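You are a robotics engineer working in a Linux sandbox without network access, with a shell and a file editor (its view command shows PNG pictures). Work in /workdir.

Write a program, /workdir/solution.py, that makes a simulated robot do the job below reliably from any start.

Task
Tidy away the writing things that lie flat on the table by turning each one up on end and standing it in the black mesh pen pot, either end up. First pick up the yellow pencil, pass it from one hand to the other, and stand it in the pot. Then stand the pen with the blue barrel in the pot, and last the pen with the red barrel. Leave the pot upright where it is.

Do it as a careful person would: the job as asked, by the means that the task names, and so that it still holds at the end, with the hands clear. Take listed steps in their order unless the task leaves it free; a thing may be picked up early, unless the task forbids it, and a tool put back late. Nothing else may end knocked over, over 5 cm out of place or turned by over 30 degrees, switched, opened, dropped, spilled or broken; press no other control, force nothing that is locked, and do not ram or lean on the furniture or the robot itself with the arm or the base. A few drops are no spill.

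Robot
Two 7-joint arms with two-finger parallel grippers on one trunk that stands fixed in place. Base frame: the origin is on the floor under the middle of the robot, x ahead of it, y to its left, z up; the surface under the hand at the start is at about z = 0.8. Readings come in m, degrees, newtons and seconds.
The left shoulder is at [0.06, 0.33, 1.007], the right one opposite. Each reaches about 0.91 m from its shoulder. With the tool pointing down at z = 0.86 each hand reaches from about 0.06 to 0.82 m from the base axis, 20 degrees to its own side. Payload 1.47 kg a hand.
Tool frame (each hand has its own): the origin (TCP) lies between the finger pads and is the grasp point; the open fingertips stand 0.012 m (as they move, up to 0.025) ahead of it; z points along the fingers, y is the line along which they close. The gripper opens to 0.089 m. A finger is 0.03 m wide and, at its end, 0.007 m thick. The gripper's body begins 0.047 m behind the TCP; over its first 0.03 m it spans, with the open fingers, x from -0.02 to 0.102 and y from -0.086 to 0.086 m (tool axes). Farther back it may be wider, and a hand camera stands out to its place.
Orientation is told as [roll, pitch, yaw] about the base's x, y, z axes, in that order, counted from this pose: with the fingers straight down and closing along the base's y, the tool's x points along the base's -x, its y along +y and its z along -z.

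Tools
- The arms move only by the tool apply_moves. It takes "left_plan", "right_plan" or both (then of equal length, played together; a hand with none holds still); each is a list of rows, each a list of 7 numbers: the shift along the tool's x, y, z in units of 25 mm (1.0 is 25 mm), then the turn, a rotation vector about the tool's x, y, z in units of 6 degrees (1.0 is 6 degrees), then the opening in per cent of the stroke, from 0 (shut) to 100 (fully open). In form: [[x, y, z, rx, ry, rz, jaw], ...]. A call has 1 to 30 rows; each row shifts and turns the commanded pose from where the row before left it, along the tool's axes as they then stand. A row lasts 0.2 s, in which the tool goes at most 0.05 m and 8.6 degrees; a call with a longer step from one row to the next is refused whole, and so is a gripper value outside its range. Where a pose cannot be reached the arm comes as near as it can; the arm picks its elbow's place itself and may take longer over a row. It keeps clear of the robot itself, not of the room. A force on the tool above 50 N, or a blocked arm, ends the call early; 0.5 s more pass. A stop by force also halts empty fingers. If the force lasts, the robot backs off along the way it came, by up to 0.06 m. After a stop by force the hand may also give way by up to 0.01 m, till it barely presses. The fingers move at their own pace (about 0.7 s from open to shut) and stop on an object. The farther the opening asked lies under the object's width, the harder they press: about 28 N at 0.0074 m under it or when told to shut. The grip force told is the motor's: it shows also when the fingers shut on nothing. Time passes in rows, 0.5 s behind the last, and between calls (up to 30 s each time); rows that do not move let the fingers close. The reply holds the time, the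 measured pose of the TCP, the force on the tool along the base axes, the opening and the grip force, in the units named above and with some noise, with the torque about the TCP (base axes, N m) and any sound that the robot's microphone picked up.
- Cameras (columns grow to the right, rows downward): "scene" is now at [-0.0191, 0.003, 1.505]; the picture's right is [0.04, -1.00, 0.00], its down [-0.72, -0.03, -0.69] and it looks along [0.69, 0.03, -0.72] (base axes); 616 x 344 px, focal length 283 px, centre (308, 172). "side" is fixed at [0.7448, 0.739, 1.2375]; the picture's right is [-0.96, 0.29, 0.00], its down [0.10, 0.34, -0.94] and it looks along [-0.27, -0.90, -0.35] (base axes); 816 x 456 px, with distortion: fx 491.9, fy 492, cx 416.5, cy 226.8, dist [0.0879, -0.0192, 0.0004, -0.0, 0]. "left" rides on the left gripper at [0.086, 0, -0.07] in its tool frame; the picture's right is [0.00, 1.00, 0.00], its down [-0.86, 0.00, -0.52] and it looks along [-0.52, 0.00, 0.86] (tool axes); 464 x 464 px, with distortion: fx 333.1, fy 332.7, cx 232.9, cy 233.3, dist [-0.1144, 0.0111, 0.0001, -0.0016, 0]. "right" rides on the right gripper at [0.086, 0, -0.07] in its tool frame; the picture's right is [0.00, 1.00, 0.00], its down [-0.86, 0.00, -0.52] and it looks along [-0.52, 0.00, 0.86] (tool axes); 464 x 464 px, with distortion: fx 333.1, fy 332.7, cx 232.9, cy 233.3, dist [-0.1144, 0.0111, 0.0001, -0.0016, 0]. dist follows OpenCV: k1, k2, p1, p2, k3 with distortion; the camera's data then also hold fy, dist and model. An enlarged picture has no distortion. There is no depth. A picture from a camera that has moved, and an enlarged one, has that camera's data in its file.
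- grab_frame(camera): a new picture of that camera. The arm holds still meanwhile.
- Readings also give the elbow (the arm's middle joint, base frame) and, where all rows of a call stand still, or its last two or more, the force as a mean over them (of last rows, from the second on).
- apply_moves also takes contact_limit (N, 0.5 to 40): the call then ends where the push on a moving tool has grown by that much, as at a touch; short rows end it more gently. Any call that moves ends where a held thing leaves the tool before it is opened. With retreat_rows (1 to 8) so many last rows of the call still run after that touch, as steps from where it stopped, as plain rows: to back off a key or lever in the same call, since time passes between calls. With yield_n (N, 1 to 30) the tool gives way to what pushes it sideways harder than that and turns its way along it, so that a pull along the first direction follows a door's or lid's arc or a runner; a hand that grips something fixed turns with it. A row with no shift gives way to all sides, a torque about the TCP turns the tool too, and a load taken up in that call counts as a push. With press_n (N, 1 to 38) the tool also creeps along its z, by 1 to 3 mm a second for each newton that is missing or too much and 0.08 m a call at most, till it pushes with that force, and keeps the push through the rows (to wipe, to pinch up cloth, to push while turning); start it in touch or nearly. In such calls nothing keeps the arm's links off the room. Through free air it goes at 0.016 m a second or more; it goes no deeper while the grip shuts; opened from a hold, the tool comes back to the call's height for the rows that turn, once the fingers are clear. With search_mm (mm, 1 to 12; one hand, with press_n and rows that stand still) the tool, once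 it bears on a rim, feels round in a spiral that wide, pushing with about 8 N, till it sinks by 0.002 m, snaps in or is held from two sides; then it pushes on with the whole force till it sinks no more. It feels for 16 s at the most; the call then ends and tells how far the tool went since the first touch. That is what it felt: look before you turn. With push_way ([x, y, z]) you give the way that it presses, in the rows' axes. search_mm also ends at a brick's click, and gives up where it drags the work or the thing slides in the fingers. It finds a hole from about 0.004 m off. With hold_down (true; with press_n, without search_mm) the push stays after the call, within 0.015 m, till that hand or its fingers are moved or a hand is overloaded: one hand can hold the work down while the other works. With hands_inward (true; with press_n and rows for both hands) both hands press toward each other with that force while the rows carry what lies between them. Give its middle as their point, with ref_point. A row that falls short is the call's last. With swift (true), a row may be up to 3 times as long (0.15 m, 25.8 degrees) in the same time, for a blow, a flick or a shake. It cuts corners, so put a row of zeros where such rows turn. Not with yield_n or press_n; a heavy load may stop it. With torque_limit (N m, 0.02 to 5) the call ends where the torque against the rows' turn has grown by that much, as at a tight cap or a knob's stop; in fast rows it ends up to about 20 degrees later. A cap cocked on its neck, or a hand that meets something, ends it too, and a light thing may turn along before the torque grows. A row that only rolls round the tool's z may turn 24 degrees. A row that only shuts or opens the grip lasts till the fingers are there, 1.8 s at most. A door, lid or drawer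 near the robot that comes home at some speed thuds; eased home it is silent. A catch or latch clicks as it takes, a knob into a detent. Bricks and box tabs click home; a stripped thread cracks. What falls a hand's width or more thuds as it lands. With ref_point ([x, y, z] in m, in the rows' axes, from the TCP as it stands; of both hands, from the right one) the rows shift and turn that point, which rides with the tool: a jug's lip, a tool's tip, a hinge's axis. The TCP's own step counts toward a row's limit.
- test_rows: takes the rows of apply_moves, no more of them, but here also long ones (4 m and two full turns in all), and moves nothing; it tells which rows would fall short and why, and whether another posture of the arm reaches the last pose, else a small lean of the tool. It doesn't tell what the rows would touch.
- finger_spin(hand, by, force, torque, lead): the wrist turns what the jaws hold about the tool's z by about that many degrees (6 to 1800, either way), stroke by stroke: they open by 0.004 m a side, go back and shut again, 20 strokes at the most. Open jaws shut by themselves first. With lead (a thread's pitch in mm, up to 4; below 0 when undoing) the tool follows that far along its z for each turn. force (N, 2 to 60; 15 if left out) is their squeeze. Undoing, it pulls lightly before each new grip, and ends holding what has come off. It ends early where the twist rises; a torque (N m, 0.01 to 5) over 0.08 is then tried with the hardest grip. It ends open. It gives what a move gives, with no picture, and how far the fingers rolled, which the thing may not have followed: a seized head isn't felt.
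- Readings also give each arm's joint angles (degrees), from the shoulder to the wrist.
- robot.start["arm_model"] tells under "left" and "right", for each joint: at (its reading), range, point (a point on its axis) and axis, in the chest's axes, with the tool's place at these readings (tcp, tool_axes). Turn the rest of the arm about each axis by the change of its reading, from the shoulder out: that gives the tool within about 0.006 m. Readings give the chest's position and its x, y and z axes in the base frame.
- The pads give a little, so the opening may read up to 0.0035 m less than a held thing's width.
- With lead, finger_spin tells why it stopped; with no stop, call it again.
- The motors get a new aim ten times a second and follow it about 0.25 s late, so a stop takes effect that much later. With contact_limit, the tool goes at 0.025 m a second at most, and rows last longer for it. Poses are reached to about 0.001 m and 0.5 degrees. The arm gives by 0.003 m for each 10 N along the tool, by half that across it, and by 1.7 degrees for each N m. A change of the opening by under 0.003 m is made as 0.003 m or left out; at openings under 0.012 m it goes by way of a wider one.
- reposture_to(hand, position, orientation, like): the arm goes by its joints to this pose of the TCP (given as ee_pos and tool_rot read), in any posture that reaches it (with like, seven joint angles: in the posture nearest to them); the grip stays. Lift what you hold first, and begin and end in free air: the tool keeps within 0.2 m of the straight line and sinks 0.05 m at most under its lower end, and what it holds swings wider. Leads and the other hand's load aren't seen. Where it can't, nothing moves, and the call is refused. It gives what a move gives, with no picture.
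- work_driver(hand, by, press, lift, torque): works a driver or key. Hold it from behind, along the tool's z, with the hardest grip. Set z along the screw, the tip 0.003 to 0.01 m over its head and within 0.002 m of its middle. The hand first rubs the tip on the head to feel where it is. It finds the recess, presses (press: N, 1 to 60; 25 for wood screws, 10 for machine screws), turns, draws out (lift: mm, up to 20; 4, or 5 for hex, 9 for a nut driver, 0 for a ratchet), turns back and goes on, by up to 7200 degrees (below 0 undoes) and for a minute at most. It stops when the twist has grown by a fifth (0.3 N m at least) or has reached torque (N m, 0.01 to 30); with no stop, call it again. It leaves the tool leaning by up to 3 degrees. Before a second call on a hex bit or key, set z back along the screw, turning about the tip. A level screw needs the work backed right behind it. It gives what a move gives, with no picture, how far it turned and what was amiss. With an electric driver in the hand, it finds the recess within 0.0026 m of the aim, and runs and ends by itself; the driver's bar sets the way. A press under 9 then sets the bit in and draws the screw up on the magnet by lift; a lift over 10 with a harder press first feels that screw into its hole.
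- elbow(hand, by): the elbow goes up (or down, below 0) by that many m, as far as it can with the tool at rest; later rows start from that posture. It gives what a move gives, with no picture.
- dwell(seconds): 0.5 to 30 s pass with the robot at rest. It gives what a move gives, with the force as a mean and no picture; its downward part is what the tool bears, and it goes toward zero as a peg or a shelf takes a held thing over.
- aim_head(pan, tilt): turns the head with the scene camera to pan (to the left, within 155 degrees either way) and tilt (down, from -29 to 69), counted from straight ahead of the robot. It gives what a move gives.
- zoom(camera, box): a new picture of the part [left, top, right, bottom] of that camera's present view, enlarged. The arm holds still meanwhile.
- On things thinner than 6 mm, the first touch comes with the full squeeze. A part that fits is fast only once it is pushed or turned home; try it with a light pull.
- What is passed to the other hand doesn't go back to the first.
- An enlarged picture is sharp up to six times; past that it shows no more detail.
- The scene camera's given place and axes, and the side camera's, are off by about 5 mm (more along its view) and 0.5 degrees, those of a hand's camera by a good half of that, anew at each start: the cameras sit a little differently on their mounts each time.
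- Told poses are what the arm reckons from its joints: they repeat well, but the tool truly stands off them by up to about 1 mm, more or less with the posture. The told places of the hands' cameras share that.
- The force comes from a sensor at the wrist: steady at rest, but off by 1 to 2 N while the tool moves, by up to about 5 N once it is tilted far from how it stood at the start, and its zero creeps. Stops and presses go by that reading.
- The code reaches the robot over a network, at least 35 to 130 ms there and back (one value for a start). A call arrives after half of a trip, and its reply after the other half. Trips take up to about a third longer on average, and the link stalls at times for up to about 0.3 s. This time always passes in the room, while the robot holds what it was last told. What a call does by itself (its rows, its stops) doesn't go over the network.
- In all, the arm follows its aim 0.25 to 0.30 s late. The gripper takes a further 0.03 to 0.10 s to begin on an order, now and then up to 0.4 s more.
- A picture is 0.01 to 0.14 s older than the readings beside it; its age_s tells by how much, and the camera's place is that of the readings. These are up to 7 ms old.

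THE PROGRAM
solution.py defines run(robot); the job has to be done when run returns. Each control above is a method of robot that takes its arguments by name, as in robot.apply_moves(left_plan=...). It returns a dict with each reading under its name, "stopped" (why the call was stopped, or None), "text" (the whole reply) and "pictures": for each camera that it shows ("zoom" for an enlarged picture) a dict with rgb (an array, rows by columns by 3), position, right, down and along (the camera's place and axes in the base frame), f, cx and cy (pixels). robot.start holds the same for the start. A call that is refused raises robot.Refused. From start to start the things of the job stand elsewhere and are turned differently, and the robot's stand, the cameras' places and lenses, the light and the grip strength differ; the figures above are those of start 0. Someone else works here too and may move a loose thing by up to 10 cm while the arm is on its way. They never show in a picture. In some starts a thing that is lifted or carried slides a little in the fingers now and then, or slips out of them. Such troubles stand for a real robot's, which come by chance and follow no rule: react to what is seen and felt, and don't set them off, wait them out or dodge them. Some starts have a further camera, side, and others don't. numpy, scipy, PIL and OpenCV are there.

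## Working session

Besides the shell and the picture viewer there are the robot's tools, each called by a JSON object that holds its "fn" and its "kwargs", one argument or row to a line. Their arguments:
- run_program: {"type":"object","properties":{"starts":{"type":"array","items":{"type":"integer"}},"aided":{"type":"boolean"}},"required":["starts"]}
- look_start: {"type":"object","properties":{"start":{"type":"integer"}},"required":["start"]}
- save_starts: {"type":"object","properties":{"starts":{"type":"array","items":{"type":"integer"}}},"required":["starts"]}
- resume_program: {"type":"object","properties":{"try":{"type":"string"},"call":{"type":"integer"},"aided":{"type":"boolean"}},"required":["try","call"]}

Start 0 reads:
t: 0.0
left_ee_pos: [0.3576, 0.1598, 1.1284]
left_tool_rot: [0.0, 0.0, 0.0]
left_contact_force: [0.0, 0.0, 0.0]
left_wrist_torque: [0.0, 0.0, 0.0]
left_gripper_width: 0.0888
left_grasp_force: 0.0
left_joint angles: [59.5, -27.3, -21.4, 114.1, -9.6, 91.5, -139.9]
left_elbow: [0.03, 0.4178, 1.2899]
right_ee_pos: [0.3746, -0.1129, 1.1111]
right_tool_rot: [-0.1, 0.0, 0.0]
right_contact_force: [0.0, 0.0, 0.0]
right_wrist_torque: [0.0, 0.0, 0.0]
right_gripper_width: 0.0888
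right_grasp_force: 0.1
right_joint angles: [53.8, -18.7, -15.5, 111.4, -4.9, 86.7, -140.7]
right_elbow: [0.0439, -0.3759, 1.3009]
chest position: [-0.0001, 0.0001, 1.0068]
chest axes: [[1.0, -0.0002, 0.0], [0.0002, 1.0, 0.0], [0.0, 0.0, 1.0]]
head pan, tilt: [2.1, 46.0]
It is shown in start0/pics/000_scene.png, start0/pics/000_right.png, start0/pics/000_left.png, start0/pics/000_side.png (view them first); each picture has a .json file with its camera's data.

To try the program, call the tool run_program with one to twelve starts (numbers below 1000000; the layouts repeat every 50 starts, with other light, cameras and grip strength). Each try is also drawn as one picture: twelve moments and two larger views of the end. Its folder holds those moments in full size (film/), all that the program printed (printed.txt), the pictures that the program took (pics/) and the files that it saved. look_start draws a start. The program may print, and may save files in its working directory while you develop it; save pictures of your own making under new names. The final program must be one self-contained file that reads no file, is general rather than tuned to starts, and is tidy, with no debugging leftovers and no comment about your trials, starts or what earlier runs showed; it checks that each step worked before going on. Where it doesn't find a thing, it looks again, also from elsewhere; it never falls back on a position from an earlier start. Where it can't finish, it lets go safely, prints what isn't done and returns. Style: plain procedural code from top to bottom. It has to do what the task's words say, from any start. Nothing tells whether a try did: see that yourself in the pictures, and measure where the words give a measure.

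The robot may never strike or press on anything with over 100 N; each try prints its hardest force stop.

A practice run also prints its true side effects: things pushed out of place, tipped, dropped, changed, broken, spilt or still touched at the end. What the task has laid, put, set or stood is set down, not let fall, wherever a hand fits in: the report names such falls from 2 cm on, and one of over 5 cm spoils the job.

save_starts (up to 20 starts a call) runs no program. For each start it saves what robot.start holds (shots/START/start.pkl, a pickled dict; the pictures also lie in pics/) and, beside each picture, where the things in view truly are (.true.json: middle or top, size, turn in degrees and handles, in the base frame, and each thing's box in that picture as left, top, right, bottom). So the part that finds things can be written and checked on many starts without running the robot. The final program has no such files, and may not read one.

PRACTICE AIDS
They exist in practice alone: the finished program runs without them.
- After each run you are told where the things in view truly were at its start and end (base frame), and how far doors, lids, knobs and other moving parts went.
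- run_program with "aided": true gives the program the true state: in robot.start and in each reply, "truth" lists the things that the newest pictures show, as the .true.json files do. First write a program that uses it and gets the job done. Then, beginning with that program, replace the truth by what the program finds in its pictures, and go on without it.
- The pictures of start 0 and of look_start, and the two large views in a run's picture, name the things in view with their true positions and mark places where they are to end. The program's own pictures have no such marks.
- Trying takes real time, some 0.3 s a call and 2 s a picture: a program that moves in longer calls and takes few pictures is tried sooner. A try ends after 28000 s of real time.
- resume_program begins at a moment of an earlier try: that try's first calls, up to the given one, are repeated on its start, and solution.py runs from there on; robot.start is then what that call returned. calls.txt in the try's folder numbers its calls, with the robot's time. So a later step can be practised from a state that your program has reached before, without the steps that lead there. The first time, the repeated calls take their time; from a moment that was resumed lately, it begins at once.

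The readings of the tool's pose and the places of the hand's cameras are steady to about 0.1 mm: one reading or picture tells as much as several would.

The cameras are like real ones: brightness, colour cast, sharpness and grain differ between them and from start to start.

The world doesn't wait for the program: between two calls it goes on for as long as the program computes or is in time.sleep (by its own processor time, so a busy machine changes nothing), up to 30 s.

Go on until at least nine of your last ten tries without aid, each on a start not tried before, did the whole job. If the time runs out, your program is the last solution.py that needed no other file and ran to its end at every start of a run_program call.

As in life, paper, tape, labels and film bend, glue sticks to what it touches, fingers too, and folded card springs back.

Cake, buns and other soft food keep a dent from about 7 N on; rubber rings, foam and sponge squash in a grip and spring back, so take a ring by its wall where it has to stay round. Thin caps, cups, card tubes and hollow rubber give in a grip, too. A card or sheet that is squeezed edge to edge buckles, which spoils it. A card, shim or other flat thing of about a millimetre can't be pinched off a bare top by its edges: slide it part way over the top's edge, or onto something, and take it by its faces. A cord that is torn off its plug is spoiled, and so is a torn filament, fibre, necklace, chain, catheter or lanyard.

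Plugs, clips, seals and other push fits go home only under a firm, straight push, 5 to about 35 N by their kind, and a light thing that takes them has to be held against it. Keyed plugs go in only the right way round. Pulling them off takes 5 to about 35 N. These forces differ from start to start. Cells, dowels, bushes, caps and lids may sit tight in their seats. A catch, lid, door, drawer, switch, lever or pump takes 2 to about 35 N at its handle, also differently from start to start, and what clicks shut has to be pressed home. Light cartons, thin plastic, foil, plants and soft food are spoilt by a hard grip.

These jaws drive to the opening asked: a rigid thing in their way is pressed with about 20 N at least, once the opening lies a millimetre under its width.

```bash
cd /workdir; ls -laR . | head -50; for f in start0/pics/*.json; do echo $f; cat $f; echo; done; nproc; free -g; python3 --version
```

```text
.:
total 16
drwxr-xr-x  4 agent agent 4096 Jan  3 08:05 .
drwxr-xr-x 22 root  root  4096 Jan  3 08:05 ..
drwxr-xr-x  2 agent agent 4096 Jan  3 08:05 pics
drwxr-xr-x  3 agent agent 4096 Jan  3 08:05 start0

./pics:
total 8
drwxr-xr-x 2 agent agent 4096 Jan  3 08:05 .
drwxr-xr-x 4 agent agent 4096 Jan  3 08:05 ..

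./start0:
total 12
drwxr-xr-x 3 agent agent 4096 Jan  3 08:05 .
drwxr-xr-x 4 agent agent 4096 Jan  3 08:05 ..
drwxr-xr-x 2 agent agent 4096 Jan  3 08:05 pics

./start0/pics:
total 1344
drwxr-xr-x 2 agent agent   4096 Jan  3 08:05 .
drwxr-xr-x 3 agent agent   4096 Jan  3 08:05 ..
-rw-r--r-- 1 agent agent    273 Jan  1  1970 000_left.json
-rw-r--r-- 1 agent agent 226093 Jan  1  1970 000_left.png
-rw-r--r-- 1 agent agent    277 Jan  1  1970 000_right.json
-rw-r--r-- 1 agent agent 266565 Jan  1  1970 000_right.png
-rw-r--r-- 1 agent agent    196 Jan  1  1970 000_scene.json
-rw-r--r-- 1 agent agent 329404 Jan  1  1970 000_scene.png
-rw-r--r-- 1 agent agent    272 Jan  1  1970 000_side.json
-rw-r--r-- 1 agent agent 516440 Jan  1  1970 000_side.png
start0/pics/000_left.json
{"position": [0.2718, 0.1602, 1.1981], "right": [-0.0006, 1.0, 0.0001], "down": [0.8557, 0.0005, 0.5176], "along": [0.5176, 0.0004, -0.8557], "f": 333.1, "cx": 232.9, "cy": 233.3, "fy": 332.7, "dist": [-0.1144, 0.0111, 0.0001, -0.0016, 0], "model": "radial", "age_s": 0.03}
start0/pics/000_right.json
{"position": [0.2889, -0.1132, 1.1803], "right": [-0.0017, 1.0, -0.0011], "down": [0.8563, 0.0021, 0.5165], "along": [0.5165, -0.0001, -0.8563], "f": 333.1, "cx": 232.9, "cy": 233.3, "fy": 332.7, "dist": [-0.1144, 0.0111, 0.0001, -0.0016, 0], "model": "radial", "age_s": 0.043}
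start0/pics/000_scene.json
{"position": [-0.0191, 0.003, 1.505], "right": [0.0362, -0.9993, 0.0], "down": [-0.7192, -0.026, -0.6943], "along": [0.6938, 0.0251, -0.7197], "f": 282.6, "cx": 308.0, "cy": 172.0, "age_s": 0.022}
start0/pics/000_side.json
{"position": [0.7448, 0.739, 1.2375], "right": [-0.9582, 0.286, 0.0], "down": [0.1002, 0.3356, -0.9367], "along": [-0.2679, -0.8975, -0.3502], "f": 491.9, "cx": 416.5, "cy": 226.8, "fy": 492.0, "dist": [0.0879, -0.0192, 0.0004, -0.0, 0], "model": "radial", "age_s": 0.051}
2
               total        used        free      shared  buff/cache   available
Mem:               3           0           3           0           0           3
Swap:              0           0           0
Python 3.13.15
```

View /workdir/start0/pics/000_scene.png

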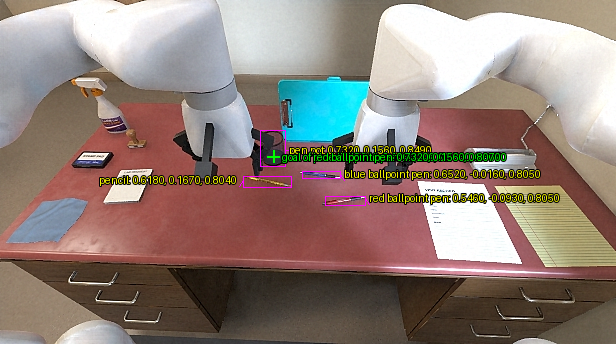

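View /workdir/start0/pics/000_right.png

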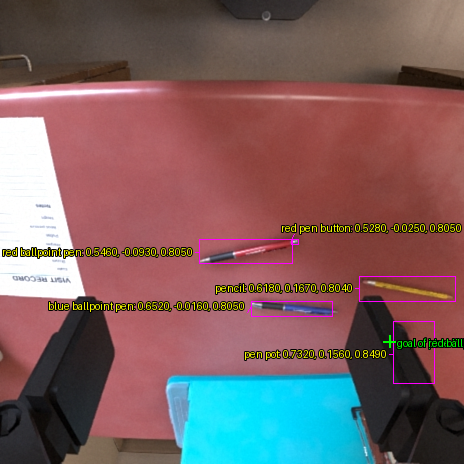

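View /workdir/start0/pics/000_left.png

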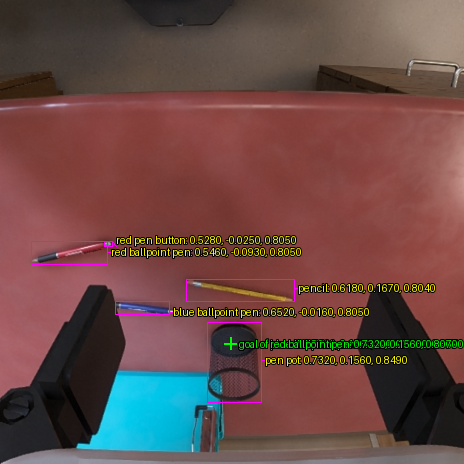

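View /workdir/start0/pics/000_side.png

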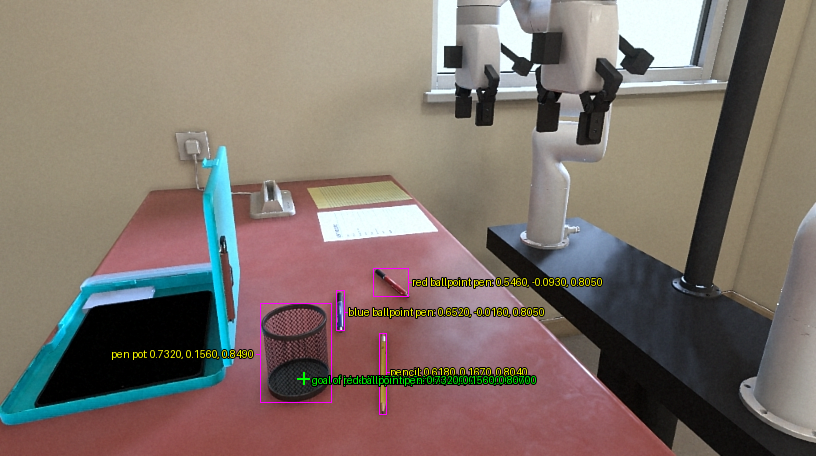

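{"fn": "save_starts", "kwargs": {
  "starts": [0,1,2,3,4,5,6,7,8,9,10,11,12,13,14,15,16,17,18,19]
}}

```text
shots/0: start.pkl, pics/000_scene.true.json, pics/000_right.true.json, pics/000_left.true.json, pics/000_side.true.json
shots/1: start.pkl, pics/000_scene.true.json, pics/000_right.true.json, pics/000_left.true.json, pics/000_side.true.json
shots/2: start.pkl, pics/000_scene.true.json, pics/000_right.true.json, pics/000_left.true.json, pics/000_side.true.json
shots/3: start.pkl, pics/000_scene.true.json, pics/000_right.true.json, pics/000_left.true.json, pics/000_side.true.json
shots/4: start.pkl, pics/000_scene.true.json, pics/000_right.true.json, pics/000_left.true.json, pics/000_side.true.json
shots/5: start.pkl, pics/000_scene.true.json, pics/000_right.true.json, pics/000_left.true.json, pics/000_side.true.json
shots/6: start.pkl, pics/000_scene.true.json, pics/000_right.true.json, pics/000_left.true.json, pics/000_side.true.json
shots/7: start.pkl, pics/000_scene.true.json, pics/000_right.true.json, pics/000_left.true.json, pics/000_side.true.json
shots/8: start.pkl, pics/000_scene.true.json, pics/000_right.true.json, pics/000_left.true.json, pics/000_side.true.json
shots/9: start.pkl, pics/000_scene.true.json, pics/000_right.true.json, pics/000_left.true.json, pics/000_side.true.json
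shots/10: start.pkl, pics/000_scene.true.json, pics/000_right.true.json, pics/000_left.true.json, pics/000_side.true.json
shots/11: start.pkl, pics/000_scene.true.json, pics/000_right.true.json, pics/000_left.true.json, pics/000_side.true.json
shots/12: start.pkl, pics/000_scene.true.json, pics/000_right.true.json, pics/000_left.true.json, pics/000_side.true.json
shots/13: start.pkl, pics/000_scene.true.json, pics/000_right.true.json, pics/000_left.true.json, pics/000_side.true.json
shots/14: start.pkl, pics/000_scene.true.json, pics/000_right.true.json, pics/000_left.true.json, pics/000_side.true.json
shots/15: start.pkl, pics/000_scene.true.json, pics/000_right.true.json, pics/000_left.true.json, pics/000_side.true.json
shots/16: start.pkl, pics/000_scene.true.json, pics/000_right.true.json, pics/000_left.true.json, pics/000_side.true.json
shots/17: start.pkl, pics/000_scene.true.json, pics/000_right.true.json, pics/000_left.true.json, pics/000_side.true.json
shots/18: start.pkl, pics/000_scene.true.json, pics/000_right.true.json, pics/000_left.true.json, pics/000_side.true.json
shots/19: start.pkl, pics/000_scene.true.json, pics/000_right.true.json, pics/000_left.true.json, pics/000_side.true.json
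```

```bash
cd /workdir; ls -la shots/0 shots/0/pics; cat shots/0/pics/000_scene.true.json; echo; python3 -c "
import pickle
s=pickle.load(open('shots/0/start.pkl','rb'))
for k,v in s.items():
    if k=='pictures':
        for c,p in v.items():
            print(c,{a:(b if a!='rgb' else b.shape) for a,b in p.items()})
    else: print(k,repr(v))
"; pip list 2>/dev/null
```

```text
shots/0:
total 2992
drwxr-xr-x  3 agent agent    4096 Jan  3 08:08 .
drwxr-xr-x 22 agent agent    4096 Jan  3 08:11 ..
drwxr-xr-x  2 agent agent    4096 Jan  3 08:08 pics
-rw-r--r--  1 agent agent 3049228 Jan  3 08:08 start.pkl

shots/0/pics:
total 1400
drwxr-xr-x 2 agent agent   4096 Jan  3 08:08 .
drwxr-xr-x 3 agent agent   4096 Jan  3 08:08 ..
-rw-r--r-- 1 agent agent    273 Jan  1  1970 000_left.json
-rw-r--r-- 1 agent agent 229177 Jan  1  1970 000_left.png
-rw-r--r-- 1 agent agent    922 Jan  1  1970 000_left.true.json
-rw-r--r-- 1 agent agent    277 Jan  1  1970 000_right.json
-rw-r--r-- 1 agent agent 273601 Jan  1  1970 000_right.png
-rw-r--r-- 1 agent agent    923 Jan  1  1970 000_right.true.json
-rw-r--r-- 1 agent agent    196 Jan  1  1970 000_scene.json
-rw-r--r-- 1 agent agent 340759 Jan  1  1970 000_scene.png
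-rw-r--r-- 1 agent agent    894 Jan  1  1970 000_scene.true.json
-rw-r--r-- 1 agent agent    272 Jan  1  1970 000_side.json
-rw-r--r-- 1 agent agent 543185 Jan  1  1970 000_side.png
-rw-r--r-- 1 agent agent    894 Jan  1  1970 000_side.true.json
{"time_s": 0.0, "things": [{"name": "pencil", "centre": [0.618, 0.167, 0.804], "size": [0.172, 0.008, 0.008], "yaw": 76.0, "tilt": 0, "foot_top_z": [0.8, 0.808], "box": [243, 176, 291, 187]}, {"name": "pen pot", "centre": [0.732, 0.156, 0.849], "size": [0.08, 0.08, 0.098], "yaw": -95.0, "tilt": 0, "foot_top_z": [0.8, 0.898], "box": [260, 130, 285, 166]}, {"name": "blue ballpoint pen", "centre": [0.652, -0.016, 0.805], "size": [0.13, 0.012, 0.01], "yaw": -98.0, "tilt": 0, "foot_top_z": [0.8, 0.81], "box": [302, 171, 340, 178]}, {"name": "red ballpoint pen", "centre": [0.546, -0.093, 0.805], "size": [0.13, 0.012, 0.01], "yaw": -76.0, "tilt": 0, "foot_top_z": [0.8, 0.81], "box": [325, 196, 365, 205]}, {"name": "red pen button", "centre": [0.528, -0.025, 0.805], "handles": [[0.526, -0.021, 0.805]], "moves": "slides", "axis": [0.25, -0.97, 0.0], "now": -0.0, "shut_open": [0.0, 0.005]}]}
stopped None
text 't: 0.0\nleft_ee_pos: [0.3576, 0.1598, 1.1284]\nleft_tool_rot: [0.0, 0.0, 0.0]\nleft_contact_force: [0.0, 0.0, 0.0]\nleft_wrist_torque: [0.0, 0.0, 0.0]\nleft_gripper_width: 0.0888\nleft_grasp_force: 0.0\nleft_joint angles: [59.5, -27.3, -21.4, 114.1, -9.6, 91.5, -139.9]\nleft_elbow: [0.03, 0.4178, 1.2899]\nright_ee_pos: [0.3746, -0.1129, 1.1111]\nright_tool_rot: [-0.1, 0.0, 0.0]\nright_contact_force: [0.0, 0.0, 0.0]\nright_wrist_torque: [0.0, 0.0, 0.0]\nright_gripper_width: 0.0888\nright_grasp_force: 0.1\nright_joint angles: [53.8, -18.7, -15.5, 111.4, -4.9, 86.7, -140.7]\nright_elbow: [0.0439, -0.3759, 1.3009]\nchest position: [-0.0001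, 0.0001, 1.0068]\nchest axes: [[1.0, -0.0002, 0.0], [0.0002, 1.0, 0.0], [0.0, 0.0, 1.0]]\nhead pan, tilt: [2.1, 46.0]'
t 0.0
left_ee_pos [0.3576, 0.1598, 1.1284]
left_tool_rot [0.0, 0.0, 0.0]
left_contact_force [0.0, 0.0, 0.0]
left_wrist_torque [0.0, 0.0, 0.0]
left_gripper_width 0.0888
left_grasp_force 0.0
left_joint angles [59.5, -27.3, -21.4, 114.1, -9.6, 91.5, -139.9]
left_elbow [0.03, 0.4178, 1.2899]
right_ee_pos [0.3746, -0.1129, 1.1111]
right_tool_rot [-0.1, 0.0, 0.0]
right_contact_force [0.0, 0.0, 0.0]
right_wrist_torque [0.0, 0.0, 0.0]
right_gripper_width 0.0888
right_grasp_force 0.1
right_joint angles [53.8, -18.7, -15.5, 111.4, -4.9, 86.7, -140.7]
right_elbow [0.0439, -0.3759, 1.3009]
chest position [-0.0001, 0.0001, 1.0068]
chest axes [[1.0, -0.0002, 0.0], [0.0002, 1.0, 0.0], [0.0, 0.0, 1.0]]
head pan, tilt [2.1, 46.0]
scene {'position': array([-0.0191,  0.003 ,  1.505 ]), 'right': array([ 0.0362, -0.9993,  0.    ]), 'down': array([-0.7192, -0.026 , -0.6943]), 'along': array([ 0.6938,  0.0251, -0.7197]), 'f': 282.6, 'cx': 308.0, 'cy': 172.0, 'age_s': 0.022, 'rgb': (344, 616, 3)}
right {'position': array([ 0.2889, -0.1132,  1.1803]), 'right': array([-0.0017,  1.    , -0.0011]), 'down': array([0.8563, 0.0021, 0.5165]), 'along': array([ 5.165e-01, -1.000e-04, -8.563e-01]), 'f': 333.1, 'cx': 232.9, 'cy': 233.3, 'fy': 332.7, 'dist': array([-1.144e-01,  1.110e-02,  1.000e-04, -1.600e-03,  0.000e+00]), 'model': 'radial', 'age_s': 0.043, 'rgb': (464, 464, 3)}
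left {'position': array([0.2718, 0.1602, 1.1981]), 'right': array([-6.e-04,  1.e+00,  1.e-04]), 'down': array([8.557e-01, 5.000e-04, 5.176e-01]), 'along': array([ 5.176e-01,  4.000e-04, -8.557e-01]), 'f': 333.1, 'cx': 232.9, 'cy': 233.3, 'fy': 332.7, 'dist': array([-1.144e-01,  1.110e-02,  1.000e-04, -1.600e-03,  0.000e+00]), 'model': 'radial', 'age_s': 0.03, 'rgb': (464, 464, 3)}
side {'position': array([0.7448, 0.739 , 1.2375]), 'right': array([-0.9582,  0.286 ,  0.    ]), 'down': array([ 0.1002,  0.3356, -0.9367]), 'along': array([-0.2679, -0.8975, -0.3502]), 'f': 491.9, 'cx': 416.5, 'cy': 226.8, 'fy': 492.0, 'dist': array([ 0.0879, -0.0192,  0.0004, -0.    ,  0.    ]), 'model': 'radial', 'age_s': 0.051, 'rgb': (456, 816, 3)}
arm_model {'left': {'at': [59.52, -27.29, -21.39, 114.11, -9.65, 91.51, -139.94], 'range': [[-175.0, 175.0], [-116.0, 118.0], [-175.0, 175.0], [-3.0, 181.0], [-175.0, 175.0], [-95.0, 178.0], [-175.0, 175.0]], 'point': [[0.06, 0.33, 0.0], [0.06, 0.33, 0.0], [-0.0081, 0.4458, 0.2604], [0.0304, 0.418, 0.2828], [0.2992, 0.2089, 0.3683], [0.2992, 0.2089, 0.3683], [0.3574, 0.16, 0.2714]], 'axis': [[0.0, 0.0, -1.0], [0.8618, 0.5073, 0.0], [0.2326, -0.3951, -0.8887], [0.638, 0.7517, -0.1672], [-0.765, 0.6434, -0.0267], [0.6437, 0.7653, 0.0003], [-0.0004, 0.0, 1.0]], 'slides': [False, False, False, False, False, False, False], 'tcp': [0.3575, 0.16, 0.1216], 'tool_axes': [[-1.0, 0.0001, -0.0004], [0.0001, 1.0, 0.0], [0.0004, 0.0, -1.0]]}, 'right': {'at': [53.82, -18.71, -15.5, 111.41, -4.95, 86.74, -140.67], 'range': [[-175.0, 175.0], [-116.0, 118.0], [-175.0, 175.0], [-3.0, 181.0], [-175.0, 175.0], [-95.0, 178.0], [-175.0, 175.0]], 'point': [[0.06, -0.33, 0.0], [0.06, -0.33, 0.0], [0.0045, -0.4059, 0.2775], [0.0441, -0.3755, 0.2937], [0.3161, -0.1608, 0.351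], [0.3161, -0.1608, 0.351], [0.3747, -0.1127, 0.2539]], 'axis': [[0.0, 0.0, 1.0], [-0.8072, 0.5903, 0.0], [-0.1894, -0.259, 0.9471], [-0.6284, 0.7732, 0.0858], [0.7716, 0.6335, -0.0579], [-0.6346, 0.7728, -0.0004], [-0.0005, -0.0009, -1.0]], 'slides': [False, False, False, False, False, False, False], 'tcp': [0.3747, -0.1128, 0.1041], 'tool_axes': [[-1.0, -0.001, 0.0005], [-0.001, 1.0, -0.0009], [-0.0005, -0.0009, -1.0]]}}
```

{"fn": "save_starts", "kwargs": {
  "starts": [20,21,22,23,24,25,26,27,28,29,30,31,32,33,34,35,36,37,38,39]
}}

```text
shots/20: start.pkl, pics/000_scene.true.json, pics/000_right.true.json, pics/000_left.true.json, pics/000_side.true.json
shots/21: start.pkl, pics/000_scene.true.json, pics/000_right.true.json, pics/000_left.true.json, pics/000_side.true.json
shots/22: start.pkl, pics/000_scene.true.json, pics/000_right.true.json, pics/000_left.true.json, pics/000_side.true.json
shots/23: start.pkl, pics/000_scene.true.json, pics/000_right.true.json, pics/000_left.true.json, pics/000_side.true.json
shots/24: start.pkl, pics/000_scene.true.json, pics/000_right.true.json, pics/000_left.true.json, pics/000_side.true.json
shots/25: start.pkl, pics/000_scene.true.json, pics/000_right.true.json, pics/000_left.true.json, pics/000_side.true.json
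shots/26: start.pkl, pics/000_scene.true.json, pics/000_right.true.json, pics/000_left.true.json, pics/000_side.true.json
shots/27: start.pkl, pics/000_scene.true.json, pics/000_right.true.json, pics/000_left.true.json, pics/000_side.true.json
shots/28: start.pkl, pics/000_scene.true.json, pics/000_right.true.json, pics/000_left.true.json, pics/000_side.true.json
shots/29: start.pkl, pics/000_scene.true.json, pics/000_right.true.json, pics/000_left.true.json, pics/000_side.true.json
shots/30: start.pkl, pics/000_scene.true.json, pics/000_right.true.json, pics/000_left.true.json, pics/000_side.true.json
shots/31: start.pkl, pics/000_scene.true.json, pics/000_right.true.json, pics/000_left.true.json, pics/000_side.true.json
shots/32: start.pkl, pics/000_scene.true.json, pics/000_right.true.json, pics/000_left.true.json, pics/000_side.true.json
shots/33: start.pkl, pics/000_scene.true.json, pics/000_right.true.json, pics/000_left.true.json, pics/000_side.true.json
shots/34: start.pkl, pics/000_scene.true.json, pics/000_right.true.json, pics/000_left.true.json, pics/000_side.true.json
shots/35: start.pkl, pics/000_scene.true.json, pics/000_right.true.json, pics/000_left.true.json, pics/000_side.true.json
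shots/36: start.pkl, pics/000_scene.true.json, pics/000_right.true.json, pics/000_left.true.json, pics/000_side.true.json
shots/37: start.pkl, pics/000_scene.true.json, pics/000_right.true.json, pics/000_left.true.json, pics/000_side.true.json
shots/38: start.pkl, pics/000_scene.true.json, pics/000_right.true.json, pics/000_left.true.json, pics/000_side.true.json
shots/39: start.pkl, pics/000_scene.true.json, pics/000_right.true.json, pics/000_left.true.json, pics/000_side.true.json
```

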